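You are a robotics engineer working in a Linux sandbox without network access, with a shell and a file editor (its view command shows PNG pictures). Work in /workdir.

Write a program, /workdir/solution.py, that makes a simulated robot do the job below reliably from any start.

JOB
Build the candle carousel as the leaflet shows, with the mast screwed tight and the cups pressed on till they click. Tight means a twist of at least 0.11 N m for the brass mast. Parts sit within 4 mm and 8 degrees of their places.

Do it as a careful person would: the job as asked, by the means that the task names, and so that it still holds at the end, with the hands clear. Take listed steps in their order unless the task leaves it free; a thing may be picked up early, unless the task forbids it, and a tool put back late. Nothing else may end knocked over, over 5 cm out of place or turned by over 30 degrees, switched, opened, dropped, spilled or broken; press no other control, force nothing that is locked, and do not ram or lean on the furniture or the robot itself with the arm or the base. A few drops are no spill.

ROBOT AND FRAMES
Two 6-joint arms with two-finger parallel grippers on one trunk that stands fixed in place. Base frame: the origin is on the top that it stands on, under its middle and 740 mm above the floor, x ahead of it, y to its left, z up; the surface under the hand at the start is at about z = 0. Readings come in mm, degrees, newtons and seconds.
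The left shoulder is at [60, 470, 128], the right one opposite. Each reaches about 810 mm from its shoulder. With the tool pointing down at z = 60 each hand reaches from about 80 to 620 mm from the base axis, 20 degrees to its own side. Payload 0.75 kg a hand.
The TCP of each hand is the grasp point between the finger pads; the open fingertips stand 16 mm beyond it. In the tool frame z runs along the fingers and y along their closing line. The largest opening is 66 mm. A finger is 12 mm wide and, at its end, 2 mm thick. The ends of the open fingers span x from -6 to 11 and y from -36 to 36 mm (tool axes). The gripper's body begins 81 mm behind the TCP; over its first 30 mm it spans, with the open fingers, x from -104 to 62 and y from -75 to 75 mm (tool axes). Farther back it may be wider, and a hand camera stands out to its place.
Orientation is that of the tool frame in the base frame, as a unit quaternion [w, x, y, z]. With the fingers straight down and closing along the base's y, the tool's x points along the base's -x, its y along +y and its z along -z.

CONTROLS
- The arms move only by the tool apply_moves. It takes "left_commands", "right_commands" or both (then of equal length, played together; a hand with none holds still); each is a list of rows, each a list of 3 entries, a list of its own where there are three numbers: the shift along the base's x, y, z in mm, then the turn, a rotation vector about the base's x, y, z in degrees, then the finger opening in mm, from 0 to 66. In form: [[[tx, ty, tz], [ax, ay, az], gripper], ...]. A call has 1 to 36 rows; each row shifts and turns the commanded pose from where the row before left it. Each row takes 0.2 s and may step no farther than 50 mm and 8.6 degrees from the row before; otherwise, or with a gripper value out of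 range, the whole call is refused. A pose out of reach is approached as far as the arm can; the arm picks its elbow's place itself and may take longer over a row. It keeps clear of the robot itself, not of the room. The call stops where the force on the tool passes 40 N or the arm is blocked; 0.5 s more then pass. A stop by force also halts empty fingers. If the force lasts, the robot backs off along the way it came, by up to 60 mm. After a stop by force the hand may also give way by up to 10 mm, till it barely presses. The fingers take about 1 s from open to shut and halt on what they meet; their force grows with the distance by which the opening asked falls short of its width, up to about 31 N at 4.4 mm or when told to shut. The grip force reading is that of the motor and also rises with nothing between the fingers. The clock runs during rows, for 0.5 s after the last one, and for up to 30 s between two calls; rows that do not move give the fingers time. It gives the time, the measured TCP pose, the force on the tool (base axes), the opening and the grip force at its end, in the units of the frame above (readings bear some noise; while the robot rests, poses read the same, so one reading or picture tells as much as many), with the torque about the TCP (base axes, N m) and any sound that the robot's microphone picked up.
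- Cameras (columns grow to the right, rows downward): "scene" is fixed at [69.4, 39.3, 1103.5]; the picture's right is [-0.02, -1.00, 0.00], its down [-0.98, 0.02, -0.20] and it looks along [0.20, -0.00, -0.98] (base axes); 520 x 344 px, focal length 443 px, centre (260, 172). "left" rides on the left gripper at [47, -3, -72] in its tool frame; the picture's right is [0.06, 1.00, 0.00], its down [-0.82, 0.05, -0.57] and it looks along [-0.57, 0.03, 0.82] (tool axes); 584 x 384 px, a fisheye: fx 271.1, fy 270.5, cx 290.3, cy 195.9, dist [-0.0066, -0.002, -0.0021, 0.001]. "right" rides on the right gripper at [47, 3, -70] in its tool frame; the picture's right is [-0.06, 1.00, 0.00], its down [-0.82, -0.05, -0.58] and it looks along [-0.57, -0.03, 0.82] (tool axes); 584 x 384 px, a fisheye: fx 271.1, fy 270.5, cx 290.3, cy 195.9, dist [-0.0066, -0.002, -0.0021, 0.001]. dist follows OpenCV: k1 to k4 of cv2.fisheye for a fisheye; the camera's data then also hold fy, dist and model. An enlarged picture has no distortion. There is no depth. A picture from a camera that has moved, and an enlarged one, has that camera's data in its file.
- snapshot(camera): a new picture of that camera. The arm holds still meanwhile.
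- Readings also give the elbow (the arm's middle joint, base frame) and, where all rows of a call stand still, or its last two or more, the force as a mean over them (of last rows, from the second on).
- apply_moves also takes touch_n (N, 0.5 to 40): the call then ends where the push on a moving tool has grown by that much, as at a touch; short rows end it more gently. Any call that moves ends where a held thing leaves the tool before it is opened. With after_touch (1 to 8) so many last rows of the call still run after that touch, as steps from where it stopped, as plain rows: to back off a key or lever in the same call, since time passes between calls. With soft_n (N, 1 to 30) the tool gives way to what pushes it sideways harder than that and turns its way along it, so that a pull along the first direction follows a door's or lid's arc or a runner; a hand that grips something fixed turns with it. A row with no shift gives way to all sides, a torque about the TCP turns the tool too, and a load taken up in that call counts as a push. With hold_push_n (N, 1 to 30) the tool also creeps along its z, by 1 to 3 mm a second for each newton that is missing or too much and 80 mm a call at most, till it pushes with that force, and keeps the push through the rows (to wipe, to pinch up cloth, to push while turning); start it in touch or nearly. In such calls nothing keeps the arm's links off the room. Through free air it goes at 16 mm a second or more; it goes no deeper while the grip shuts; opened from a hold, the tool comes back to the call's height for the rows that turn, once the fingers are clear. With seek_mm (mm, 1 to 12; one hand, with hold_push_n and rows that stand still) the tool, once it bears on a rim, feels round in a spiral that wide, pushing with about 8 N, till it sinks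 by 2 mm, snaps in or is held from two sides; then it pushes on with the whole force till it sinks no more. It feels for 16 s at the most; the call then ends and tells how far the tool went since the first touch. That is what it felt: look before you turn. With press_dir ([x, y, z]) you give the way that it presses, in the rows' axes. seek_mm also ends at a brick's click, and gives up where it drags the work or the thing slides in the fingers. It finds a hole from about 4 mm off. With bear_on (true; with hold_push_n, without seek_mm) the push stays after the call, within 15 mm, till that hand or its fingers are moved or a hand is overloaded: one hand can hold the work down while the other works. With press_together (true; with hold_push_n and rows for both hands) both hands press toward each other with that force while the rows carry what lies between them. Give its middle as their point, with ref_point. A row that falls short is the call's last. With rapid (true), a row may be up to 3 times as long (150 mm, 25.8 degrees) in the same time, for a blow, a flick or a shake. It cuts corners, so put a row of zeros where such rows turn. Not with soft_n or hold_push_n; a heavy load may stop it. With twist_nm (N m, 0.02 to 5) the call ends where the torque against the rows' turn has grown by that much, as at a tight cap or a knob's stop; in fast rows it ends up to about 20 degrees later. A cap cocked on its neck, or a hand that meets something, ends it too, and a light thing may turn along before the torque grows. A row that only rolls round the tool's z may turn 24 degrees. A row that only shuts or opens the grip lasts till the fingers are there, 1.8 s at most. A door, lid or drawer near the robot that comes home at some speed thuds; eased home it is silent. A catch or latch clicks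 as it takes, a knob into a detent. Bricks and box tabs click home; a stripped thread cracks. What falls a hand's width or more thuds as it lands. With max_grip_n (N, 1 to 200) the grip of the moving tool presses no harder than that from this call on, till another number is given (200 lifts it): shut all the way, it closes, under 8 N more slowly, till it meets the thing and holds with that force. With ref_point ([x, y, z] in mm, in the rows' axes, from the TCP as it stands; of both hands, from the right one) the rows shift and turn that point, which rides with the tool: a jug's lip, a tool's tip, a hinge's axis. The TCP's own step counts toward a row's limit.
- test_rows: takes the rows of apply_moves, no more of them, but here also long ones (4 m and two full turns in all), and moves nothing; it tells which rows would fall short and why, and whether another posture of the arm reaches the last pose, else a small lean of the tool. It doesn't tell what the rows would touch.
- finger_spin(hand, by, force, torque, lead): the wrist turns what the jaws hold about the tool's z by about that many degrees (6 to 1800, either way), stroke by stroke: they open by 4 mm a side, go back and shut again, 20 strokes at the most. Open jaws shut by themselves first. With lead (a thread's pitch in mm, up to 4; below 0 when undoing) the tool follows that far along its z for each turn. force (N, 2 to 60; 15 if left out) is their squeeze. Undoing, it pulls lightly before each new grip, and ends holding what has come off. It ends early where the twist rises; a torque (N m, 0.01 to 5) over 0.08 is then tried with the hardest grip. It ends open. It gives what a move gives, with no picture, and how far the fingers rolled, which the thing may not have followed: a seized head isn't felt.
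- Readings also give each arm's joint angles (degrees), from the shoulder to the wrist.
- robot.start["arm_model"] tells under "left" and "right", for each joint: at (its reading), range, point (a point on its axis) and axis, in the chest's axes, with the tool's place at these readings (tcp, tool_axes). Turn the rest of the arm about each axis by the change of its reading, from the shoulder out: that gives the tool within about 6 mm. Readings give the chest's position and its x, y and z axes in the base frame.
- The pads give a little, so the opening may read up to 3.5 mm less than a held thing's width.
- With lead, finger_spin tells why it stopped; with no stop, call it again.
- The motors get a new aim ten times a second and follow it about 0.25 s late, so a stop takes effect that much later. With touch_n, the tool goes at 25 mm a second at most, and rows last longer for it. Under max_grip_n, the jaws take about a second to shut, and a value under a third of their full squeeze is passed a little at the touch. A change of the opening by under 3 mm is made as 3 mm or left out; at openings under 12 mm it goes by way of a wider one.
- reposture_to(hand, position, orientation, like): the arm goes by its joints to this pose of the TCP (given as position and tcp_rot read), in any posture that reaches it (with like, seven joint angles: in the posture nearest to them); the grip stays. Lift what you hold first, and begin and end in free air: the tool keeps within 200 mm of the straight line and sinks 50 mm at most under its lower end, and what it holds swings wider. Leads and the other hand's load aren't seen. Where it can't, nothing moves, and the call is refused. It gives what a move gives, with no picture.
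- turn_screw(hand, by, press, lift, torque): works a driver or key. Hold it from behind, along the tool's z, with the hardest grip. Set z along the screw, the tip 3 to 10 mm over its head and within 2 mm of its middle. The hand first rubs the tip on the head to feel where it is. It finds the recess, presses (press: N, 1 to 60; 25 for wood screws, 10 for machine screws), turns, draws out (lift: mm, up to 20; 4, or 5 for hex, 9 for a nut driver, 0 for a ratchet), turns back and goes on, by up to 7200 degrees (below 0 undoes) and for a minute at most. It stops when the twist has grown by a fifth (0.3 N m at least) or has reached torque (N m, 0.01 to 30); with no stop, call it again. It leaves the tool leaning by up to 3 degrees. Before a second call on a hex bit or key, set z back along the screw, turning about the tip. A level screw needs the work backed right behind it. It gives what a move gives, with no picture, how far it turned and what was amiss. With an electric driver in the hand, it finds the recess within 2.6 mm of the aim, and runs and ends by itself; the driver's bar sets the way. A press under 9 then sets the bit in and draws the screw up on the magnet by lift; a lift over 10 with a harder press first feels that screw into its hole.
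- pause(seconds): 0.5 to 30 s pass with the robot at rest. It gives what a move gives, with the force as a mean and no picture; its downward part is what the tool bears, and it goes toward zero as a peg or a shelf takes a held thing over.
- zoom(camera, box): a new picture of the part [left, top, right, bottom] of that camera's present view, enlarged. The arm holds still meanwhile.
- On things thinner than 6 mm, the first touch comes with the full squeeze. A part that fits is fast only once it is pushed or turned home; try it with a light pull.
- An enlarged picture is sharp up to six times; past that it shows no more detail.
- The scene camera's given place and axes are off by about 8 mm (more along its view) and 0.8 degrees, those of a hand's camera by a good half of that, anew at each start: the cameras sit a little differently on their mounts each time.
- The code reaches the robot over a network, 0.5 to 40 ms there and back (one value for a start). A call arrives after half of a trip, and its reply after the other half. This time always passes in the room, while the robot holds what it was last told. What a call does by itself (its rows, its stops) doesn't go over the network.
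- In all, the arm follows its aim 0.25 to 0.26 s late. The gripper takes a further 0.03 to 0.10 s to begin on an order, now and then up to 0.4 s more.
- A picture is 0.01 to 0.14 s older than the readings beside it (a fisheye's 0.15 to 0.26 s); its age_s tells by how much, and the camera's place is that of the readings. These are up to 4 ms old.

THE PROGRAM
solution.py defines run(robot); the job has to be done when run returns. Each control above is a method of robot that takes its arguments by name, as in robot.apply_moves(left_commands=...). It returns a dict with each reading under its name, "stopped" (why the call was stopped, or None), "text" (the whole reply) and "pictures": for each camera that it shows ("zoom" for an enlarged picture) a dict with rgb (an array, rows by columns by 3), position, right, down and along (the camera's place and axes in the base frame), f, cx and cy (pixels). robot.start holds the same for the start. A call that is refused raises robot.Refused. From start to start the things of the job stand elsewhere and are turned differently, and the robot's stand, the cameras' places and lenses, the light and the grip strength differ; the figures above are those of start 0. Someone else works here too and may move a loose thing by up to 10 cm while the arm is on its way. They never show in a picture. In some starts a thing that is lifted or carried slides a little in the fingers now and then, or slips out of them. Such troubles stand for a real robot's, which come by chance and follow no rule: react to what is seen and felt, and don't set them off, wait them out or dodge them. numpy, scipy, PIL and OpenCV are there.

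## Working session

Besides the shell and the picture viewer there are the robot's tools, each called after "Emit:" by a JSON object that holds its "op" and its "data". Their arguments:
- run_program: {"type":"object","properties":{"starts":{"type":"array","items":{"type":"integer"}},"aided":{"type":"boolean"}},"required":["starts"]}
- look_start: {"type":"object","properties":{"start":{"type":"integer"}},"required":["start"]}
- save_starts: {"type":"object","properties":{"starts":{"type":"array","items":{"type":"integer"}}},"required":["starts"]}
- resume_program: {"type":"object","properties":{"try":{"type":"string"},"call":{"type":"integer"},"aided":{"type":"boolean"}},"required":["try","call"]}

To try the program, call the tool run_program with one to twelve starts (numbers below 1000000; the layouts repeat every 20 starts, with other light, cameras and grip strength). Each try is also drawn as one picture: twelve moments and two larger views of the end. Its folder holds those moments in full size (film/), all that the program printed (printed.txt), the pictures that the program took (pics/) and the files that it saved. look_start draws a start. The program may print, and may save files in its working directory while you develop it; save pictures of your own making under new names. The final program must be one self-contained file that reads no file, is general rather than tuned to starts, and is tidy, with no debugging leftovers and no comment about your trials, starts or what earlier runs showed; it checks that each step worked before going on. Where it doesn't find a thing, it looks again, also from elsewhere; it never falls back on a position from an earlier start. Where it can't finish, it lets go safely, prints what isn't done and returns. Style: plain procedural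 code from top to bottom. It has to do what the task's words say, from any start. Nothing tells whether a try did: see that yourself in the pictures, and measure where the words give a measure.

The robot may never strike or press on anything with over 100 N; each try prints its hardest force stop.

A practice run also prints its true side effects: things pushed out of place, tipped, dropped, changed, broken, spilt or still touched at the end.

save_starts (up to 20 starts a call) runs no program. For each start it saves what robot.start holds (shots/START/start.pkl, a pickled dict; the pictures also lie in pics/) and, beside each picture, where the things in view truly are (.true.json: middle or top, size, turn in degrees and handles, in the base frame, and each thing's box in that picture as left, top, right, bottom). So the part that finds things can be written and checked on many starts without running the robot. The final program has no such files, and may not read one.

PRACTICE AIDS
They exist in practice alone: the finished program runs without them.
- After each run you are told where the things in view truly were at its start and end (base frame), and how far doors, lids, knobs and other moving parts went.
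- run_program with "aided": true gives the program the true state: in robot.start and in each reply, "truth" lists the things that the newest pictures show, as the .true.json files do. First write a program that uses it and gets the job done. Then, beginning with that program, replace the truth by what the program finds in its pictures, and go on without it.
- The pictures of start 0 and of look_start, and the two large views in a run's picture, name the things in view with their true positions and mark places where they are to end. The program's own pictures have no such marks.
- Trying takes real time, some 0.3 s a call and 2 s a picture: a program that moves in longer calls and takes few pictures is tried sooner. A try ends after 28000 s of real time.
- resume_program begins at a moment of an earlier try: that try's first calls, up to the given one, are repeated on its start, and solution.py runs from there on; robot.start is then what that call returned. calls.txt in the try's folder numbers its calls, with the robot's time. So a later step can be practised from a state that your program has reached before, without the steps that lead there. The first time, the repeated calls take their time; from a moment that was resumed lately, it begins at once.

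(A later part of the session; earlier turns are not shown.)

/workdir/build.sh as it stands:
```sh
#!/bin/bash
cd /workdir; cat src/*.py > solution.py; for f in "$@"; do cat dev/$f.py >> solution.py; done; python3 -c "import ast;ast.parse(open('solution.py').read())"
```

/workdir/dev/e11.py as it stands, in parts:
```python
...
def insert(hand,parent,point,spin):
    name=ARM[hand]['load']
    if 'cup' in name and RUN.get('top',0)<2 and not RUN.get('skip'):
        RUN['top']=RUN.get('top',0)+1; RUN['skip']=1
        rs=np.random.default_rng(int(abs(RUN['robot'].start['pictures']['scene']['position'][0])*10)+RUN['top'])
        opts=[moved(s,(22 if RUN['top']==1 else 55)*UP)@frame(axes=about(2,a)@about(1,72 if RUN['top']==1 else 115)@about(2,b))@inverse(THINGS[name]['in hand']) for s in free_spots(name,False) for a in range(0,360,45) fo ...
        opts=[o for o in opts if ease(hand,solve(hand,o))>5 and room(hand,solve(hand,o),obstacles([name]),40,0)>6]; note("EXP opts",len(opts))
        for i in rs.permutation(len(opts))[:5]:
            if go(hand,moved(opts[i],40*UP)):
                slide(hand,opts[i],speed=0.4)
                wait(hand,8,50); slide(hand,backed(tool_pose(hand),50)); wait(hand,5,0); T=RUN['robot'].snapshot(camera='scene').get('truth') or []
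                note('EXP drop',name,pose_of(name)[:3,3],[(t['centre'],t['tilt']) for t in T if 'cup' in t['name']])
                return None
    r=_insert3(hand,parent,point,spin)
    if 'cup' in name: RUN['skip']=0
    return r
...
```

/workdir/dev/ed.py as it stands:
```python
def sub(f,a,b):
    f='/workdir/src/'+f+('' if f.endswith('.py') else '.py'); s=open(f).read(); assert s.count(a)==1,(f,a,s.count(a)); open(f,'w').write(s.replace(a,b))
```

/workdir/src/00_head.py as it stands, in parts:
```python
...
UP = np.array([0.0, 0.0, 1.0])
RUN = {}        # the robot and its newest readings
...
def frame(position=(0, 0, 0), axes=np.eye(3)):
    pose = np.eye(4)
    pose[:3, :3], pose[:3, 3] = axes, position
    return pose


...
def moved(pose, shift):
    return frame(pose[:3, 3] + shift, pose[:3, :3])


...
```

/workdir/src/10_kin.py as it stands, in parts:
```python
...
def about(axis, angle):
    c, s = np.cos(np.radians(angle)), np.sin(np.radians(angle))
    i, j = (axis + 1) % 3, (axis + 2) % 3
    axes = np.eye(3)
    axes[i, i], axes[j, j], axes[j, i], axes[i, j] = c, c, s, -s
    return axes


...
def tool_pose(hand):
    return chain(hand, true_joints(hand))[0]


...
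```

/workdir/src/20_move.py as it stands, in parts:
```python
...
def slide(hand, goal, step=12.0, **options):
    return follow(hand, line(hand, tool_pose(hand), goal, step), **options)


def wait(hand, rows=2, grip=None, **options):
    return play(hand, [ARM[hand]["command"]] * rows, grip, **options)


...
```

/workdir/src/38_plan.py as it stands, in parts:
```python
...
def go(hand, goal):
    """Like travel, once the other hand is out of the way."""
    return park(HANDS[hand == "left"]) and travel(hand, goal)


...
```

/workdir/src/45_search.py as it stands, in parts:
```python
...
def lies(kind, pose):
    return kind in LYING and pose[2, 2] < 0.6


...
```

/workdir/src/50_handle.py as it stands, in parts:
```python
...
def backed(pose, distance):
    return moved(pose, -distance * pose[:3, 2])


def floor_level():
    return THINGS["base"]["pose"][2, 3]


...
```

Emit:
{"op": "run_program", "data": {"starts": [4,9,12,15], "aided": true}}

```text
start 4: the program ran to its end; ended at 729 s after 413 calls; force stops 0; side effects: none; picture: runs/040_start4/film.png
truly, at the start (base frame, mm): chime candle middle [425.0, -90.0, 53.0], turned -90.0 degrees; chime candle middle [425.0, -140.0, 53.0], turned -90.0 degrees; chime candle middle [425.0, -190.0, 53.0], turned -90.0 degrees; brass fan wheel middle [435.0, 368.0, 29.0], turned 34.0 degrees; red star middle [265.0, 300.0, 43.0], turned -90.0 degrees; brass mast middle [295.0, 195.0, 84.0], turned -90.0 degrees; brass candle cup middle [209.0, 265.0, 24.0], turned -52.0 degrees; brass candle cup middle [223.0, -32.0, 24.0], turned -132.0 degrees; brass candle cup middle [298.0, -260.0, 24.0], turned -164.0 degrees; red iron base middle [355.0, 60.0, 21.0], turned -90.0 degrees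; green work board middle [445.0, 60.0, 18.0], turned -90.0 degrees; leaflet middle [599.0, 60.0, 142.0], turned -90.0 degrees
truly, at the end (base frame, mm): chime candle middle [425.0, -90.0, 53.0], turned -90.0 degrees; chime candle middle [425.0, -140.0, 53.0], turned -90.0 degrees; chime candle middle [425.0, -190.0, 53.0], turned -90.0 degrees; brass fan wheel middle [435.0, 368.0, 29.0], turned 34.0 degrees; red star middle [265.0, 300.0, 43.0], turned -90.0 degrees; brass mast middle [295.0, 195.0, 84.0], turned -90.0 degrees; brass candle cup middle [402.0, 60.0, 38.0], turned -66.0 degrees; brass candle cup middle [261.0, -90.0, 29.0], turned 52.0 degrees; brass candle cup middle [331.0, 100.0, 38.0], turned -51.0 degrees; red iron base middle [355.0, 60.0, 21.0], turned -90.0 degrees; soap bar middle [310.0, -685.0, 9.0], turned -2.0 degrees
truly, parts that move: red mailer left inner wall turns from 90 (shut) to 0 (open) degrees: 0 at the start, 0 to 0 on the way, 0 at the end
Not done. These parts are not fast in their places: fan, mast, star, candle 1, candle 2, candle 3, cup 1

start 9: the program ran to its end; ended at 411 s after 295 calls; force stops 0; side effects: none; picture: runs/040_start9/film.png
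truly, at the start (base frame, mm): chime candle middle [375.0, -140.0, 53.0], turned -90.0 degrees; chime candle middle [375.0, -190.0, 53.0], turned -90.0 degrees; chime candle middle [375.0, -240.0, 53.0], turned -90.0 degrees; brass fan wheel middle [357.0, 294.0, 29.0], turned -20.0 degrees; red star middle [215.0, 250.0, 43.0], turned -90.0 degrees; brass mast middle [245.0, 145.0, 84.0], turned -90.0 degrees; brass candle cup middle [328.0, -216.0, 24.0], turned 93.0 degrees; brass candle cup middle [199.0, -276.0, 24.0], turned -7.0 degrees; brass candle cup middle [286.0, -101.0, 24.0], turned 7.0 degrees; red iron base middle [305.0, 10.0, 21.0], turned -90.0 degrees; green work board middle [395.0, 10.0, 18.0], turned -90.0 degrees; leaflet middle [549.0, 10.0, 142.0], turned -90.0 degrees
truly, at the end (base frame, mm): chime candle middle [375.0, -140.0, 53.0], turned -90.0 degrees; chime candle middle [375.0, -190.0, 53.0], turned -90.0 degrees; chime candle middle [375.0, -240.0, 53.0], turned -90.0 degrees; brass fan wheel middle [357.0, 294.0, 29.0], turned -20.0 degrees; red star middle [215.0, 250.0, 43.0], turned -90.0 degrees; brass mast middle [245.0, 145.0, 84.0], turned -90.0 degrees; brass candle cup middle [281.0, -31.0, 38.0], turned 113.0 degrees; brass candle cup middle [281.0, 50.0, 38.0], turned -7.0 degrees; brass candle cup middle [352.0, 10.0, 38.0], turned 51.0 degrees
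truly, parts that move: red mailer left inner wall turns from 90 (shut) to 0 (open) degrees: 0 at the start, 0 to 0 on the way, 0 at the end
Not done. These parts are not fast in their places: fan, mast, star, candle 1, candle 2, candle 3

start 12: the program ran to its end; ended at 424 s after 302 calls; force stops 0; side effects: none; picture: runs/040_start12/film.png
truly, at the start (base frame, mm): chime candle middle [375.0, -140.0, 53.0], turned -90.0 degrees; chime candle middle [375.0, -190.0, 53.0], turned -90.0 degrees; chime candle middle [375.0, -240.0, 53.0], turned -90.0 degrees; brass fan wheel middle [355.0, 245.0, 29.0], turned -90.0 degrees; red star middle [215.0, 250.0, 43.0], turned -90.0 degrees; brass mast middle [245.0, 145.0, 84.0], turned -90.0 degrees; brass candle cup middle [300.0, -194.0, 24.0], turned 49.0 degrees; brass candle cup middle [160.0, -222.0, 24.0], turned -33.0 degrees; brass candle cup middle [185.0, -45.0, 24.0], turned 60.0 degrees; red iron base middle [305.0, 10.0, 21.0], turned -90.0 degrees; green work board middle [395.0, 10.0, 18.0], turned -90.0 degrees; leaflet middle [549.0, 10.0, 142.0], turned -90.0 degrees
truly, at the end (base frame, mm): chime candle middle [375.0, -140.0, 53.0], turned -90.0 degrees; chime candle middle [375.0, -190.0, 53.0], turned -90.0 degrees; chime candle middle [375.0, -240.0, 53.0], turned -90.0 degrees; brass fan wheel middle [355.0, 245.0, 29.0], turned -90.0 degrees; red star middle [215.0, 250.0, 43.0], turned -90.0 degrees; brass mast middle [245.0, 145.0, 84.0], turned -90.0 degrees; brass candle cup middle [352.0, 10.0, 38.0], turned 47.0 degrees; brass candle cup middle [281.0, 51.0, 38.0], turned 8.0 degrees; brass candle cup middle [281.0, -31.0, 38.0], turned 29.0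 degrees
truly, parts that move: red mailer left inner wall turns from 90 (shut) to 0 (open) degrees: 0 at the start, 0 to 0 on the way, 0 at the end
Not done. These parts are not fast in their places: fan, mast, star, candle 1, candle 2, candle 3

start 15: the program ran to its end; ended at 420 s after 297 calls; force stops 0; side effects: none; picture: runs/040_start15/film.png
truly, at the start (base frame, mm): chime candle middle [375.0, -140.0, 53.0], turned -90.0 degrees; chime candle middle [375.0, -190.0, 53.0], turned -90.0 degrees; chime candle middle [375.0, -240.0, 53.0], turned -90.0 degrees; brass fan wheel middle [314.0, 299.0, 29.0], turned 18.0 degrees; red star middle [215.0, 250.0, 43.0], turned -90.0 degrees; brass mast middle [245.0, 145.0, 84.0], turned -90.0 degrees; brass candle cup middle [362.0, 153.0, 24.0], turned -134.0 degrees; brass candle cup middle [307.0, -218.0, 24.0], turned -31.0 degrees; brass candle cup middle [118.0, -141.0, 15.0], turned -11.0 degrees; red iron base middle [305.0, 10.0, 21.0], turned -90.0 degrees; green work board middle [395.0, 10.0, 18.0], turned -90.0 degrees; leaflet middle [549.0, 10.0, 142.0], turned -90.0 degrees
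truly, at the end (base frame, mm): chime candle middle [375.0, -140.0, 53.0], turned -90.0 degrees; chime candle middle [375.0, -190.0, 53.0], turned -90.0 degrees; chime candle middle [375.0, -240.0, 53.0], turned -90.0 degrees; brass fan wheel middle [314.0, 299.0, 29.0], turned 18.0 degrees; red star middle [215.0, 250.0, 43.0], turned -90.0 degrees; brass mast middle [245.0, 145.0, 84.0], turned -90.0 degrees; brass candle cup middle [282.0, 51.0, 38.0], turned -121.0 degrees; brass candle cup middle [352.0, 10.0, 38.0], turned -32.0 degrees; brass candle cup middle [281.0, -31.0, 38.0], turned -19.0 degrees
truly, parts that move: red mailer left inner wall turns from 90 (shut) to 0 (open) degrees: 0 at the start, 0 to 0 on the way, 0 at the end
Not done. These parts are not fast in their places: fan, mast, star, candle 1, candle 2, candle 3
```

```bash
cd /workdir; for s in 4 9 12 15; do echo == $s; grep "EXP\|< confirm\|> pick\|< pick\|set_down (\|!!\|FAILED\|search cup True" runs/040_start$s/log.txt | cut -c1-190 | tail -n +2; done
```

```text
== 4
 105     > pick (left cup 1 30 -120)
 121     < pick True
 121   EXP opts 105
 125   EXP drop cup 1 [256.8 -99.2  60.2] [([209.0, 265.0, 24.0], 0), ([261.0, -90.0, 29.0], 67), ([298.0, -260.0, 24.0], 0)]
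 134       < confirm False
 171           search cup True 1.26@[266. -84.  27.] 1.08@[ 246. -104.   19.] 1.05@[209. 260.  21.] [261, -90, 29] y52 t67 z1
 177         < confirm False
 183         < confirm False
 191         < confirm False
 231           search cup True 1.35@[257. -83.  26.] 1.11@[253. -89.  25.] 1.00@[204. 280.  18.] [261, -90, 29] y52 t67 z1
 237         < confirm False
 243         < confirm False
 249         < confirm False
 289           search cup True 1.33@[266. -85.  27.] 1.11@[253. -88.  25.] 1.00@[205. 279.  20.] [261, -90, 29] y52 t67 z1
 296         < confirm False
 302         < confirm False
 308         < confirm False
 308     > pick (left cup 2 30 45)
 322     < pick True
 338     !! apply_moves ['heard: snap']
 344     > pick (right cup 3 30 75)
 359     < pick True
 359   EXP opts 100
 362   EXP drop cup 3 [291.5 -41.2  61.6] [([402.0, 60.0, 38.0], 0), ([261.0, -90.0, 29.0], 67), ([316.0, -35.0, 24.0], 0)]
 370       < confirm True
 370     > pick (right cup 3 30 0)
 386     < pick True
 403     !! apply_moves ['heard: snap']
== 9
 112   < confirm True
 112     > pick (left cup 2 30 -90)
 129     < pick True
 129   EXP opts 52
 132   EXP drop cup 2 [199.8 -52.2  63.8] [([328.0, -216.0, 24.0], 0), ([199.0, -276.0, 24.0], 0), ([190.0, -48.0, 24.0], 0)]
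 140       < confirm True
 140     > pick (right cup 2 30 90)
 155     < pick True
 178     !! apply_moves ['heard: snap']
 184     > pick (right cup 1 30 135)
 199     < pick True
 199   EXP opts 66
 202   EXP drop cup 1 [ 214.7 -149.6   61.1] [([328.0, -216.0, 24.0], 0), ([206.0, -158.0, 24.0], 0), ([352.0, 10.0, 38.0], 0)]
 210       < confirm True
 210     > pick (right cup 1 30 30)
 223     < pick True
 244     !! apply_moves ['heard: snap']
 250     > pick (right cup 3 50 0)
 264     < pick True
 285     !! apply_moves ['heard: snap']
== 12
 110   < confirm True
 116   < confirm True
 116     > pick (left cup 1 30 -90)
 131     < pick True
 131   EXP opts 54
 135   EXP drop cup 1 [183.8   7.8  63.1] [([300.0, -194.0, 24.0], 0), ([160.0, -222.0, 24.0], 0), ([185.0, 2.0, 24.0], 0)]
 144       < confirm True
 144     > pick (right cup 3 30 0)
 159     < pick True
 181     !! apply_moves ['heard: snap']
 187     > pick (right cup 2 30 135)
 200     < pick True
 200   EXP opts 77
 204   EXP drop cup 2 [ 219.7 -152.3   54.9] [([352.0, 10.0, 38.0], 0), ([202.0, -149.0, 24.0], 0), ([185.0, 2.0, 24.0], 0)]
 212       < confirm True
 212     > pick (right cup 2 30 45)
 226     < pick True
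 247     !! apply_moves ['heard: snap']
 253     > pick (right cup 1 30 165)
 270     < pick True
 292     !! apply_moves ['heard: snap']
== 15
 112   < confirm True
 118   < confirm True
 124   < confirm True
 124     > pick (left cup 1 30 -90)
 139     < pick True
 139   EXP opts 54
 142   EXP drop cup 1 [411.6  74.5  58.3] [([426.0, 69.0, 24.0], 0), ([307.0, -218.0, 24.0], 0), ([118.0, -141.0, 15.0], 1)]
 150       < confirm True
 150     > pick (right cup 2 30 0)
 164     < pick True
 180     !! apply_moves ['heard: snap']
 186     > pick (left cup 1 30 90)
 204     < pick True
 204   EXP opts 49
 207   EXP drop cup 1 [303.2 136.4  62.4] [([299.0, 137.0, 24.0], 0), ([352.0, 10.0, 38.0], 0), ([118.0, -141.0, 15.0], 1)]
 215       < confirm True
 215     > pick (left cup 1 40 -15)
 228     < pick True
 246     !! apply_moves ['heard: snap']
 252     > pick (right cup 3 0 -165)
 266     < pick True
 287     !! apply_moves ['heard: snap']
```

```bash
cd /workdir/dev; cat > p4.py <<'EOF'
from ed import sub
sub('45_search','''# for a part on its side: its middle's distance from the foot and height over the mat, its tilt, and the turn that is easily mistaken
LYING = {"mast": (75, 10.3, 90, 180), "cup": (15, 14.8, 118, 360), "candle": (38, 6.4, 90, 180), "star": (36, 4.85, 90, 72)}
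''','''# for a part on its side: its middle's distance from the foot, the turn that is easily mistaken, and its middle's height at each tilt
LYING = {"mast": (75, 180, {90: 10.3}), "cup": (15, 360, {68: 20.3, 118: 14.8}), "candle": (38, 180, {90: 6.4}), "star": (36, 72, {90: 4.85})}
''')
sub('45_search','''        middle, height, tilt, _ = LYING[kind]
        return [frame((floor_level() + height) * UP, about(2, spin) @ about(1, tilt)) @ frame(-middle * UP) for spin in range(0, 360, 15)]
''','''        middle, _, heights = LYING[kind]
        return [frame((floor_level() + height) * UP, about(2, spin) @ about(1, tilt)) @ frame(-middle * UP)
                for tilt, height in heights.items() for spin in range(0, 360, 15)]
''')
sub('50_handle','''    middle, _, _, alike = LYING[kind] if lies(kind, pose) else (0, 0, 0, 360)''','''    middle, alike = LYING[kind][:2] if lies(kind, pose) else (0, 360)''')
sub('50_handle','''force=200, leans=(-80, -70, 70, 80)),''','''force=200, lean=40,
                           leans=(*range(-80, -19, 10), *range(20, 81, 10))),''')
EOF
python3 p4.py; cd ..; python3 - <<'EOF'
s=open('dev/e11.py').read()
s=s.replace("moved(s,50*UP)@frame(axes=about(2,a)@about(1,75)@about(2,b))","moved(s,(22 if RUN['top']==1 else 55)*UP)@frame(axes=about(2,a)@about(1,72 if RUN['top']==1 else 115)@about(2,b))")
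s=s.replace(",40,10)>10]",",40,0)>6]").replace("if go(hand,opts[i]):","if go(hand,moved(opts[i],40*UP)):\n                slide(hand,opts[i],speed=0.4)").replace("wait(hand,8,40); wait(hand,5,0);","wait(hand,8,50); slide(hand,backed(tool_pose(hand),50)); wait(hand,5,0);")
open('dev/e11.py','w').write(s)
EOF
./build.sh h e11
```

```text
(no output)
```

Emit:
{"op": "run_program", "data": {"starts": [4,9,12,15], "aided": true}}

```text
start 4: the program ran to its end; ended at 439 s after 307 calls; force stops 0; side effects: none; picture: runs/041_start4/film.png
truly, at the start (base frame, mm): chime candle middle [425.0, -90.0, 53.0], turned -90.0 degrees; chime candle middle [425.0, -140.0, 53.0], turned -90.0 degrees; chime candle middle [425.0, -190.0, 53.0], turned -90.0 degrees; brass fan wheel middle [435.0, 368.0, 29.0], turned 34.0 degrees; red star middle [265.0, 300.0, 43.0], turned -90.0 degrees; brass mast middle [295.0, 195.0, 84.0], turned -90.0 degrees; brass candle cup middle [209.0, 265.0, 24.0], turned -52.0 degrees; brass candle cup middle [223.0, -32.0, 24.0], turned -132.0 degrees; brass candle cup middle [298.0, -260.0, 24.0], turned -164.0 degrees; red iron base middle [355.0, 60.0, 21.0], turned -90.0 degrees; green work board middle [445.0, 60.0, 18.0], turned -90.0 degrees; leaflet middle [599.0, 60.0, 142.0], turned -90.0 degrees
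truly, at the end (base frame, mm): chime candle middle [425.0, -90.0, 53.0], turned -90.0 degrees; chime candle middle [425.0, -140.0, 53.0], turned -90.0 degrees; chime candle middle [425.0, -190.0, 53.0], turned -90.0 degrees; brass fan wheel middle [435.0, 368.0, 29.0], turned 34.0 degrees; red star middle [265.0, 300.0, 43.0], turned -90.0 degrees; brass mast middle [295.0, 195.0, 84.0], turned -90.0 degrees; brass candle cup middle [331.0, 101.0, 38.0], turned -55.0 degrees; brass candle cup middle [402.0, 60.0, 38.0], turned 88.0 degrees; brass candle cup middle [331.0, 19.0, 38.0], turned -163.0 degrees; red iron base middle [355.0, 60.0, 21.0], turned -90.0 degrees; soap bar middle [310.0, -685.0, 9.0], turned -2.0 degrees
truly, parts that move: red mailer left inner wall turns from 90 (shut) to 0 (open) degrees: 0 at the start, 0 to 0 on the way, 0 at the end
Not done. These parts are not fast in their places: fan, mast, star, candle 1, candle 2, candle 3

start 9: the program ran to its end; ended at 426 s after 264 calls; force stops 0; side effects: none; picture: runs/041_start9/film.png
truly, at the start (base frame, mm): chime candle middle [375.0, -140.0, 53.0], turned -90.0 degrees; chime candle middle [375.0, -190.0, 53.0], turned -90.0 degrees; chime candle middle [375.0, -240.0, 53.0], turned -90.0 degrees; brass fan wheel middle [357.0, 294.0, 29.0], turned -20.0 degrees; red star middle [215.0, 250.0, 43.0], turned -90.0 degrees; brass mast middle [245.0, 145.0, 84.0], turned -90.0 degrees; brass candle cup middle [328.0, -216.0, 24.0], turned 93.0 degrees; brass candle cup middle [199.0, -276.0, 24.0], turned -7.0 degrees; brass candle cup middle [286.0, -101.0, 24.0], turned 7.0 degrees; red iron base middle [305.0, 10.0, 21.0], turned -90.0 degrees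; green work board middle [395.0, 10.0, 18.0], turned -90.0 degrees; leaflet middle [549.0, 10.0, 142.0], turned -90.0 degrees
truly, at the end (base frame, mm): chime candle middle [375.0, -140.0, 53.0], turned -90.0 degrees; chime candle middle [375.0, -190.0, 53.0], turned -90.0 degrees; chime candle middle [375.0, -240.0, 53.0], turned -90.0 degrees; brass fan wheel middle [357.0, 294.0, 29.0], turned -20.0 degrees; red star middle [215.0, 250.0, 43.0], turned -90.0 degrees; brass mast middle [245.0, 145.0, 84.0], turned -90.0 degrees; brass candle cup middle [281.0, -31.0, 38.0], turned 111.0 degrees; brass candle cup middle [281.0, 50.0, 38.0], turned -22.0 degrees; brass candle cup middle [352.0, 10.0, 38.0], turned -31.0 degrees
truly, parts that move: red mailer left inner wall turns from 90 (shut) to 0 (open) degrees: 0 at the start, 0 to 0 on the way, 0 at the end
Not done. These parts are not fast in their places: fan, mast, star, candle 1, candle 2, candle 3

start 12: the program ran to its end; ended at 564 s after 371 calls; force stops 0; side effects: none; picture: runs/041_start12/film.png
truly, at the start (base frame, mm): chime candle middle [375.0, -140.0, 53.0], turned -90.0 degrees; chime candle middle [375.0, -190.0, 53.0], turned -90.0 degrees; chime candle middle [375.0, -240.0, 53.0], turned -90.0 degrees; brass fan wheel middle [355.0, 245.0, 29.0], turned -90.0 degrees; red star middle [215.0, 250.0, 43.0], turned -90.0 degrees; brass mast middle [245.0, 145.0, 84.0], turned -90.0 degrees; brass candle cup middle [300.0, -194.0, 24.0], turned 49.0 degrees; brass candle cup middle [160.0, -222.0, 24.0], turned -33.0 degrees; brass candle cup middle [185.0, -45.0, 24.0], turned 60.0 degrees; red iron base middle [305.0, 10.0, 21.0], turned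 -90.0 degrees; green work board middle [395.0, 10.0, 18.0], turned -90.0 degrees; leaflet middle [549.0, 10.0, 142.0], turned -90.0 degrees
truly, at the end (base frame, mm): chime candle middle [375.0, -140.0, 53.0], turned -90.0 degrees; chime candle middle [375.0, -190.0, 53.0], turned -90.0 degrees; chime candle middle [375.0, -240.0, 53.0], turned -90.0 degrees; brass fan wheel middle [355.0, 245.0, 29.0], turned -90.0 degrees; red star middle [215.0, 250.0, 43.0], turned -90.0 degrees; brass mast middle [245.0, 145.0, 84.0], turned -90.0 degrees; brass candle cup middle [281.0, -31.0, 38.0], turned 33.0 degrees; brass candle cup middle [281.0, 51.0, 38.0], turned -28.0 degrees; brass candle cup middle [352.0, 10.0, 38.0], turned 55.0 degrees
truly, parts that move: red mailer left inner wall turns from 90 (shut) to 0 (open) degrees: 0 at the start, 0 to 0 on the way, 0 at the end
Not done. These parts are not fast in their places: fan, mast, star, candle 1, candle 2, candle 3

start 15: the program ran to its end; ended at 438 s after 305 calls; force stops 0; side effects: none; picture: runs/041_start15/film.png
truly, at the start (base frame, mm): chime candle middle [375.0, -140.0, 53.0], turned -90.0 degrees; chime candle middle [375.0, -190.0, 53.0], turned -90.0 degrees; chime candle middle [375.0, -240.0, 53.0], turned -90.0 degrees; brass fan wheel middle [314.0, 299.0, 29.0], turned 18.0 degrees; red star middle [215.0, 250.0, 43.0], turned -90.0 degrees; brass mast middle [245.0, 145.0, 84.0], turned -90.0 degrees; brass candle cup middle [362.0, 153.0, 24.0], turned -134.0 degrees; brass candle cup middle [307.0, -218.0, 24.0], turned -31.0 degrees; brass candle cup middle [118.0, -141.0, 15.0], turned -11.0 degrees; red iron base middle [305.0, 10.0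, 21.0], turned -90.0 degrees; green work board middle [395.0, 10.0, 18.0], turned -90.0 degrees; leaflet middle [549.0, 10.0, 142.0], turned -90.0 degrees
truly, at the end (base frame, mm): chime candle middle [375.0, -140.0, 53.0], turned -90.0 degrees; chime candle middle [375.0, -190.0, 53.0], turned -90.0 degrees; chime candle middle [375.0, -240.0, 53.0], turned -90.0 degrees; brass fan wheel middle [314.0, 299.0, 29.0], turned 18.0 degrees; red star middle [215.0, 250.0, 43.0], turned -90.0 degrees; brass mast middle [245.0, 145.0, 84.0], turned -90.0 degrees; brass candle cup middle [281.0, 51.0, 38.0], turned 119.0 degrees; brass candle cup middle [352.0, 10.0, 38.0], turned -31.0 degrees; brass candle cup middle [281.0, -31.0, 38.0], turned -6.0 degrees
truly, parts that move: red mailer left inner wall turns from 90 (shut) to 0 (open) degrees: 0 at the start, 0 to 0 on the way, 0 at the end
Not done. These parts are not fast in their places: fan, mast, star, candle 1, candle 2, candle 3
```

```bash
cd /workdir; for s in 4 9 12 15; do echo == $s; grep "EXP\|< confirm\|> pick\|< pick\|set_down (\|!!\|FAILED\|search cup True" runs/041_start$s/log.txt | cut -c1-170 | tail -n +2; done
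```

```text
== 4
 105     > pick (left cup 1 30 -105)
 118     < pick True
 118   EXP opts 52
 123   EXP drop cup 1 [195.8  81.9  66.3] [([209.0, 265.0, 24.0], 0), ([236.0, 51.0, 24.0], 0), ([298.0, -260.0, 24.0], 0)]
 133       < confirm False
 170           search cup True 1.34@[229.  64.  14.] 1.26@[230.  62.  18.] 0.97@[301. 198.  26.] [236, 51, 24] y84 t0 z9
 176         < confirm True
 176     > pick (left cup 1 30 -15)
 190     < pick True
 207     !! apply_moves ['heard: snap']
 213     > pick (left cup 2 30 45)
 226     < pick True
 226   EXP opts 0
 246     !! apply_moves ['heard: snap']
 252     > pick (right cup 3 30 120)
 266     < pick True
 298     !! apply_moves ['heard: snap']
== 9
 113   < confirm True
 113     > pick (left cup 2 30 -105)
 128     < pick True
 128   EXP opts 19
 135   EXP drop cup 2 [345.  212.3  64.4] [([328.0, -216.0, 24.0], 0), ([199.0, -276.0, 24.0], 0), ([301.0, 185.0, 24.0], 0)]
 145       < confirm True
 145     > pick (left cup 2 30 0)
 160     < pick True
 176     !! apply_moves ['heard: snap']
 182     > pick (right cup 1 30 135)
 196     < pick True
 196   EXP opts 0
 214     !! apply_moves ['heard: snap']
 220     > pick (right cup 3 50 0)
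 233     < pick True
 255     !! apply_moves ['heard: snap']
== 12
 110   < confirm True
 110     > pick (right cup 3 30 0)
 126     < pick True
 126   EXP opts 46
 131   EXP drop cup 3 [385.4 -61.5  65.5] [([401.0, -50.0, 29.0], 67), ([160.0, -222.0, 24.0], 0), ([185.0, -45.0, 24.0], 0)]
 139       < confirm False
 176           search cup True 1.37@[407. -58.  35.] 1.28@[421. -49.  24.] 1.06@[403. -55.  22.] [401, -50, 29] y-142 t67 z1
 182         < confirm False
 188         < confirm True
 188     > pick (left cup 2 30 -90)
 205     < pick True
 230     !! apply_moves ['heard: snap']
 236     > pick (right cup 1 30 135)
 249         < confirm False
 286             search cup True 1.27@[ 216. -290.   16.] 1.27@[ 232. -303.   24.] 1.06@[416. -55.  35.] [218, -298, 24] y-33 t0 z9
 295           < confirm True
 295     < pick False
 295     > pick (right cup 1 30 120)
 308     < pick True
 308   EXP opts 0
 326     !! apply_moves ['heard: snap']
 332     > pick (right cup 3 60 0)
 346     < pick True
 362     !! apply_moves ['heard: snap']
== 15
 112   < confirm True
 118   < confirm True
 118     > pick (left cup 1 30 -105)
 131     < pick True
 131   EXP opts 25
 136   EXP drop cup 1 [158.6  38.5  67.1] [([186.0, 2.0, 24.0], 0), ([307.0, -218.0, 24.0], 0), ([118.0, -141.0, 15.0], 1)]
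 145       < confirm False
 182           search cup True 1.24@[181.   3.  22.] 1.31@[183.  14.  18.] 0.98@[184.   3.  22.] [186, 2, 24] y120 t0 z9
 188         < confirm True
 188     > pick (right cup 3 30 0)
 201     < pick True
 220     !! apply_moves ['heard: snap']
 226     > pick (right cup 1 30 30)
 240     < pick True
 240   EXP opts 0
 256     !! apply_moves ['heard: snap']
 262     > pick (right cup 2 10 150)
 275     < pick True
 296     !! apply_moves ['heard: snap']
```

```bash
cd /workdir; for f in runs/039_start2 runs/039_start16 runs/040_start4 runs/041_start4 runs/041_start12 runs/041_start15; do echo == $f; awk '/> survey \(True/{f=1} f&&/search cup|sight #/{print} /< survey/{f=0}' $f/log.txt | cut -c1-175 | head -14; done
```

```text
== runs/039_start2
 153             search cup False 1.16@[316. 260.   6.] 0.67@[295. 176.   5.] 0.46@[271. 151.  12.] [316, 261, 24] y149 t0 z9
 153             search cup True 1.17@[321. 270.  26.] 1.15@[ 245. -254.   30.] 0.82@[298. 183.  27.] [316, 261, 24] y149 t0 z9
 157                 sight #53 cup 3 0.41 d[ 3.2 -0.1  3. ] tilt 128.3 at [323.9 269.8  28.9]  [316, 261, 24] y149 t0 z9
 160                 sight #54 cup 3 0.42 d[-3.3  0.1 -4.9] tilt 123.2 at [317.4 269.9  21. ]  [316, 261, 24] y149 t0 z9
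 163                 sight #55 cup 3 0.76 d[-0.   2.2  2.2] tilt 0.2 at [316.2 262.4   8.6]  [316, 261, 24] y149 t0 z9
 166                 sight #56 cup 3 0.82 d[-0.3 -0.4 -0.3] tilt 0.3 at [315.9 262.1   8.4]  [316, 261, 24] y149 t0 z9
== runs/039_start16
 154             search cup False 1.48@[219.  92.   8.] 1.13@[219.  93.  10.] 1.01@[219.  92.   8.] [214, 94, 24] y-144 t0 z9
 154             search cup True 1.32@[227. 100.  29.] 1.31@[231.  94.  34.] 1.18@[342. 126.  24.] [214, 94, 24] y-144 t0 z9
 157                 sight #53 cup 3 0.87 d[1.1 1.8 0.4] tilt 0.3 at [219.9  93.6   8.8]  [214, 94, 24] y-144 t0 z9
 160                 sight #54 cup 3 0.89 d[-0.1 -0.3  0. ] tilt 0.3 at [219.8  93.4   8.8]  [214, 94, 24] y-144 t0 z9
== runs/040_start4
 171           search cup False 1.13@[258. -96.   4.] 0.58@[282. 183.   9.] 0.80@[258. -96.   4.] [261, -90, 29] y52 t67 z1
 171           search cup True 1.26@[266. -84.  27.] 1.08@[ 246. -104.   19.] 1.05@[209. 260.  21.] [261, -90, 29] y52 t67 z1
 174               sight #56 cup 1 0.36 d[ 2.4 -4.7 -0.5] tilt 105.0 at [268.  -88.6  26.8]  [261, -90, 29] y52 t67 z1
 177               sight #57 cup 1 0.34 d[0.6 2.4 1.2] tilt 102.9 at [266.2 -81.5  28.6]  [261, -90, 29] y52 t67 z1
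 180               sight #58 cup 1 0.34 d[-3.4  5.6 -5.2] tilt 13.5 at [254.8 -90.6  -0.8]  [261, -90, 29] y52 t67 z1
 183               sight #59 cup 1 0.36 d[-1.6  3.1  1.8] tilt 16.4 at [256.7 -93.1   6.2]  [261, -90, 29] y52 t67 z1
 187               sight #60 cup 1 0.36 d[-10.1  12.7  -3.4] tilt 111.3 at [235.9 -91.8  15.3]  [261, -90, 29] y52 t67 z1
 191               sight #61 cup 1 0.27 d[-1.1 -2.8  4. ] tilt 105.9 at [ 244.9 -107.2   22.7]  [261, -90, 29] y52 t67 z1
 231           search cup False 1.12@[255. -96.   7.] 0.55@[285. 187.   3.] 0.57@[ 257. -115.    4.] [261, -90, 29] y52 t67 z1
 231           search cup True 1.35@[257. -83.  26.] 1.11@[253. -89.  25.] 1.00@[204. 280.  18.] [261, -90, 29] y52 t67 z1
 234               sight #74 cup 1 0.40 d[-4.7  1.9 -6.8] tilt 108.4 at [252.8 -81.   18.7]  [261, -90, 29] y52 t67 z1
 237               sight #75 cup 1 0.49 d[-2.2  0.1  3.1] tilt 112.7 at [255.3 -82.8  28.6]  [261, -90, 29] y52 t67 z1
 240               sight #76 cup 1 0.34 d[-4.9 -3.5 -0.6] tilt 21.9 at [250.  -99.8   6.4]  [261, -90, 29] y52 t67 z1
 243               sight #77 cup 1 0.43 d[-0.9 -0.8 -3.8] tilt 25.9 at [254.  -97.1   3.2]  [261, -90, 29] y52 t67 z1
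== runs/041_start4
 170           search cup False 1.57@[230.  50.   7.] 0.58@[278. 188.   6.] 1.00@[230.  51.   8.] [236, 51, 24] y84 t0 z9
 170           search cup True 1.34@[229.  64.  14.] 1.26@[230.  62.  18.] 0.97@[301. 198.  26.] [236, 51, 24] y84 t0 z9
 173               sight #56 cup 1 0.92 d[-0.5  2.4  1.1] tilt 0.2 at [229.8  52.9   8.1]  [236, 51, 24] y84 t0 z9
 176               sight #57 cup 1 0.88 d[-0.8 -0.2 -0.1] tilt 0.2 at [229.   52.7   8.1]  [236, 51, 24] y84 t0 z9
== runs/041_start12
 176           search cup False 1.24@[409. -51.  17.] 0.52@[233. 125.   6.] 0.76@[413. -53.   9.] [401, -50, 29] y-142 t67 z1
 176           search cup True 1.37@[407. -58.  35.] 1.28@[421. -49.  24.] 1.06@[403. -55.  22.] [401, -50, 29] y-142 t67 z1
 179               sight #58 cup 3 0.32 d[  3.9  -1.6 -15.7] tilt 122.8 at [410.5 -59.6  19.3]  [401, -50, 29] y-142 t67 z1
 182               sight #59 cup 3 0.33 d[10.4 -4.4 -4.6] tilt 115.5 at [416.9 -62.4  30.4]  [401, -50, 29] y-142 t67 z1
 185               sight #60 cup 3 0.85 d[ 0.1 -0.2 -0.1] tilt 67.3 at [420.9 -48.8  23.7]  [401, -50, 29] y-142 t67 z1
 188               sight #61 cup 3 0.80 d[ 0.1  0.3 -0. ] tilt 67.3 at [421.  -48.5  23.6]  [401, -50, 29] y-142 t67 z1
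 286             search cup False 1.50@[ 222. -298.   11.] 0.98@[ 222. -298.   11.] 0.52@[240. 132.   8.] [218, -298, 24] y-33 t0 z9
 286             search cup True 1.27@[ 216. -290.   16.] 1.27@[ 232. -303.   24.] 1.06@[416. -55.  35.] [218, -298, 24] y-33 t0 z9
 290                 sight #88 cup 1 0.86 d[ 0.6  0.3 -1.3] tilt 0.5 at [ 222.6 -297.9    9.6]  [218, -298, 24] y-33 t0 z9
 295                 sight #89 cup 1 0.86 d[-0.3  0.8  0.5] tilt 0.3 at [ 222.3 -297.1   10.1]  [218, -298, 24] y-33 t0 z9
== runs/041_start15
 182           search cup False 1.53@[184.   3.  10.] 0.50@[210. 108.   5.] 0.98@[184.   3.  10.] [186, 2, 24] y120 t0 z9
 182           search cup True 1.24@[181.   3.  22.] 1.31@[183.  14.  18.] 0.98@[184.   3.  22.] [186, 2, 24] y120 t0 z9
 185               sight #60 cup 1 0.89 d[ 0.4  0.4 -0.1] tilt 0.2 at [184.7   3.2   9.5]  [186, 2, 24] y120 t0 z9
 188               sight #61 cup 1 0.86 d[-0.1  0.2 -0.2] tilt 0.2 at [184.6   3.4   9.3]  [186, 2, 24] y120 t0 z9
```

```bash
cd /workdir && cat build.sh && wc -l src/* && cat src/00_head* src/10_kin* src/20_move*
```

```text
#!/bin/bash
cd /workdir; cat src/*.py > solution.py; for f in "$@"; do cat dev/$f.py >> solution.py; done; python3 -c "import ast;ast.parse(open('solution.py').read())"
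   83 src/00_head.py
   64 src/10_kin.py
  126 src/20_move.py
  260 src/30_see.py
   54 src/35_shapes.py
  181 src/38_plan.py
   61 src/40_calib.py
  174 src/45_search.py
   55 src/47_start.py
  170 src/50_handle.py
  485 src/60_steps.py
 1713 total
"""Builds the candle carousel: mast, three cups, three candles, fan wheel, star.

Lengths are in mm, angles in degrees, poses are 4 x 4 matrices in the base frame.
"""
import itertools

import cv2
import numpy as np
from scipy.ndimage import gaussian_filter1d, maximum_filter1d
from scipy.optimize import least_squares
from scipy.spatial.transform import Rotation

HANDS = ("left", "right")
SIDE = {"left": 1, "right": -1}
UP = np.array([0.0, 0.0, 1.0])
RUN = {}        # the robot and its newest readings
ARM = {}        # for each hand: calibration, commanded pose, load
THINGS = {}     # for each thing found: its kind and pose


# ---------------------------------------------------------------- geometry

def unit(v):
    v = np.asarray(v, float)
    return v / (np.linalg.norm(v, axis=-1, keepdims=True) + 1e-12)


def turn(vector):
    return Rotation.from_rotvec(np.radians(vector)).as_matrix()


def turn_of(matrix):
    return np.degrees(Rotation.from_matrix(matrix).as_rotvec())


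def frame(position=(0, 0, 0), axes=np.eye(3)):
    pose = np.eye(4)
    pose[:3, :3], pose[:3, 3] = axes, position
    return pose


def inverse(pose):
    return frame(-pose[:3, :3].T @ pose[:3, 3], pose[:3, :3].T)


def carry(pose, points):
    return np.asarray(points, float) @ pose[:3, :3].T + pose[:3, 3]


def moved(pose, shift):
    return frame(pose[:3, 3] + shift, pose[:3, :3])


def twist(six):
    return frame(six[:3], turn(six[3:]))


def twist_of(pose):
    return np.r_[pose[:3, 3], turn_of(pose[:3, :3])]


def heading(azimuth):
    return np.array([np.cos(np.radians(azimuth)), np.sin(np.radians(azimuth)), 0.0])


def azimuth_of(vector):
    return np.degrees(np.arctan2(vector[1], vector[0]))


def angle_between(a, b):
    return np.degrees(np.arccos(np.clip(unit(a) @ unit(b), -1, 1)))


def swing(a, b):
    """The shortest turn that takes direction a to direction b."""
    return turn(unit(np.cross(a, b)) * angle_between(a, b))


def tool_axes(azimuth, lean):
    """Fingers down, then leant so that they point toward the azimuth; the camera trails."""
    return turn([0, 0, azimuth]) @ turn([0, -lean, 0]) @ np.diag([-1.0, 1.0, -1.0])


# ---------------------------------------------------------------- the arms' kinematics

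SHOULDER = {"left": np.array([60.0, 470.0, 128.0]), "right": np.array([60.0, -470.0, 128.0])}
UPPER_ARM, FOREARM, WRIST_TO_TCP = np.array([60.0, 0.0, 300.0]), 300.0, 200.0
FLANGE = np.array([[0.0, 0.0, 1.0], [0.0, 1.0, 0.0], [-1.0, 0.0, 0.0]])
JOINT_LOW = np.array([-165, -60, 14, -160, 14, -168])
JOINT_HIGH = np.array([165, 65, 160, 160, 119, 168])


def about(axis, angle):
    c, s = np.cos(np.radians(angle)), np.sin(np.radians(angle))
    i, j = (axis + 1) % 3, (axis + 2) % 3
    axes = np.eye(3)
    axes[i, i], axes[j, j], axes[j, i], axes[i, j] = c, c, s, -s
    return axes


def chain(hand, q):
    """The tool's pose, the elbow and the wrist at these joint angles."""
    axes = about(2, q[0]) @ about(1, q[1])
    elbow = SHOULDER[hand] + axes @ UPPER_ARM
    axes = axes @ about(1, q[2] - 90)
    wrist = elbow + FOREARM * axes[:, 0]
    axes = axes @ about(0, q[3]) @ about(1, q[4]) @ about(0, q[5])
    return frame(wrist + WRIST_TO_TCP * axes[:, 0], axes @ FLANGE), elbow, wrist


def solve(hand, pose):
    """Joint angles, elbow up, for a tool pose; the arm is stretched where the pose is too far."""
    w = pose[:3, 3] - WRIST_TO_TCP * pose[:3, 2] - SHOULDER[hand]
    out, far, upper = np.hypot(w[0], w[1]), np.linalg.norm(w), np.linalg.norm(UPPER_ARM)
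    rise = np.arctan2(w[2], out) + np.arccos(np.clip((upper**2 + far**2 - FOREARM**2) / (2 * upper * far), -1, 1))
    pitch = -np.degrees(np.arctan2(w[2] - upper * np.sin(rise), out - upper * np.cos(rise)))
    shoulder = np.degrees(np.arctan2(UPPER_ARM[2], UPPER_ARM[0]) - rise)
    m = (about(2, azimuth_of(w)) @ about(1, pitch)).T @ pose[:3, :3] @ FLANGE.T
    wrist = np.degrees([np.arctan2(m[1, 0], -m[2, 0]), np.arccos(np.clip(m[0, 0], -1, 1)), np.arctan2(m[0, 1], m[0, 2])])
    return np.r_[azimuth_of(w), shoulder, pitch - shoulder + 90, wrist]


def joint_error(q, errors):
    """True minus read joint angles: an offset for each joint, and sag by its lever."""
    fore = np.cos(np.radians(q[1] + q[2] - 90))
    upper = np.sin(np.radians(q[1] + 11))
    return errors[:6] + np.array([0, errors[6] * (upper + fore), errors[7] * fore, 0, 0, 0])


def read_pose(hand):
    w, x, y, z = RUN["read"][hand + "_tcp_rot"]
    return frame(RUN["read"][hand + "_position"], Rotation.from_quat([x, y, z, w]).as_matrix())


def true_joints(hand):
    q = solve(hand, read_pose(hand))
    return q + joint_error(q, ARM[hand]["errors"])


def tool_pose(hand):
    return chain(hand, true_joints(hand))[0]


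def opening(hand):
    return RUN["read"][hand + "_gripper_width"]


# ---------------------------------------------------------------- moving

JOINT_STEP = np.array([7.0, 6.0, 7.0, 12.0, 10.0, 14.0])
DEAD_BAND = np.array([0.11, 0.65, 0.27, 0.13, 0.16, 0.09])  # half the play that friction gives each joint
STIFFNESS = np.array([1.3, 5.5, 7.0, 1.2, 1.3, 0.15])       # N m for each degree that a joint lags
NIMBLE = np.array([0.1, 0.05, 0.15, 0.6, 0.6, 0.6])         # how readily each joint is used for small corrections


def call(name, **arguments):
    reply = getattr(RUN["robot"], name)(**arguments)
    if "clock" in reply:
        RUN["read"] = reply
    return reply


def anchor(hand):
    """Tells the arm its whole pose anew, in free air, since rows only ever add to the last command."""
    arm = ARM[hand]
    pose = chain(hand, arm["command"])[0]
    x, y, z, w = Rotation.from_matrix(pose[:3, :3]).as_quat()
    try:
        call("reposture_to", hand=hand, position=pose[:3, 3].tolist(), orientation=[w, x, y, z], like=RUN["read"][hand + "_joint angles"])
        arm["anchored"] = True
    except RUN["robot"].Refused:
        arm["anchored"] = False


def note_hanging(hand):
    """Notes by how much the command leads the joints while nothing touches the arm."""
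    ARM[hand]["hanging"] = ARM[hand]["command"] - true_joints(hand) - ARM[hand]["slack"]


def play(hand, joints, grip=None, **options):
    """Commands these joint angles, a row each. Returns the last reply."""
    arm = ARM[hand]
    if grip is not None:
        arm["grip"] = float(grip)
    for first in range(0, len(joints), 36):
        way = np.array([arm["command"], *joints[first:first + 36]])
        poses = [chain(hand, q)[0] for q in way]
        rows = [[(b[:3, 3] - a[:3, 3]).round(3).tolist(), turn_of(b[:3, :3] @ a[:3, :3].T).round(3).tolist(), arm["grip"]]
                for a, b in zip(poses, poses[1:])]
        reply = call("apply_moves", **{hand + "_commands": rows}, **options)
        for step in np.diff(way, axis=0):
            arm["slack"] = np.clip(arm["slack"] + step, -DEAD_BAND, DEAD_BAND)
        arm["command"] = way[-1]
        if reply["stopped"]:
            arm.update(command=true_joints(hand) + arm["hanging"], slack=np.zeros(6), anchored=False)
            break
    return reply


def paced(hand, start, goals, speed=1.0):
    """Rows from the start through the goals, small enough for the arm."""
    rows = []
    for goal in goals:
        count = max(1, int(np.ceil(np.max(np.abs(goal - start) / JOINT_STEP) / speed)))
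        while True:
            steps = np.linspace(start, goal, count + 1)
            poses = [chain(hand, q)[0] for q in steps]
            sizes = [twist_of(inverse(a) @ b) for a, b in zip(poses, poses[1:])]
            if max(max(np.linalg.norm(s[:3]) / 40, np.linalg.norm(s[3:]) / 8) for s in sizes) <= speed:
                break
            count += 1 + count // 6
        rows += list(steps[1:])
        start = goal
    return rows


def follow(hand, path, speed=1.0, **options):
    """Goes through a path of true joint angles, leading each joint by its dead band."""
    arm = ARM[hand]
    before = true_joints(hand)
    bias = arm["command"] - before - arm["slack"]
    goals, lead = [], arm["slack"]
    for q in path:
        lead = np.where(np.abs(q - before) > 0.03 + 0.2 * DEAD_BAND, np.sign(q - before) * DEAD_BAND, lead)
        goals.append(q + bias + lead)
        before = q
    return play(hand, paced(hand, arm["command"], goals, speed), **options)


def line(hand, start, goal, step=12.0):
    """Joint angles along the straight way between two tool poses."""
    change = turn_of(goal[:3, :3] @ start[:3, :3].T)
    shift = goal[:3, 3] - start[:3, 3]
    count = max(1, int(np.ceil(max(np.linalg.norm(shift) / step, np.linalg.norm(change) / 5))))
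    return [solve(hand, frame(start[:3, 3] + shift * s, turn(change * s) @ start[:3, :3]))
            for s in np.arange(1, count + 1) / count]


def slide(hand, goal, step=12.0, **options):
    return follow(hand, line(hand, tool_pose(hand), goal, step), **options)


def wait(hand, rows=2, grip=None, **options):
    return play(hand, [ARM[hand]["command"]] * rows, grip, **options)


def miss_of(pose, goal, point):
    return np.r_[carry(goal, point) - carry(pose, point), turn_of(goal[:3, :3] @ pose[:3, :3].T)]


def nudge(hand, goal, point, height=1.2, tilt=1.2):
    """One small move that takes a point of the tool frame toward its goal, mostly by the nimble joints."""
    q, scale = true_joints(hand), np.array([0.15, 0.15, 0.4 * height, 0.5 * tilt, 0.5 * tilt, 0.8])
    miss, *nudged = [miss_of(chain(hand, q + step)[0], goal, point) / scale for step in (0, *0.01 * np.eye(6))]
    slopes = (miss - nudged).T / 0.01
    return follow(hand, [q + 0.85 * np.linalg.solve(slopes.T @ slopes + np.diag(NIMBLE**-2), slopes.T @ miss)])


def settle(hand, goal, point, within=0.5, height=1.2, tilt=1.2, tries=7):
    """Nudges till the point is at its goal, and returns how far it is still off sideways."""
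    for attempt in range(tries + 1):
        miss = miss_of(tool_pose(hand), goal, point)
        worst = max(np.hypot(*miss[:2]) / within, abs(miss[2]) / height, np.hypot(*miss[3:5]) / tilt)
        if attempt == tries or worst < 1 + 0.12 * attempt:
            return np.hypot(*miss[:2])
        nudge(hand, goal, point, height, tilt)


def lag_for(hand, force):
    """By how much the command has to lead the joints for the tool to push with this force."""
    q = true_joints(hand)
    levers = np.array([chain(hand, q + 0.01 * one)[0][:3, 3] - chain(hand, q)[0][:3, 3] for one in np.eye(6)])
    return levers @ force / np.radians(0.01) / 1000 / STIFFNESS
```

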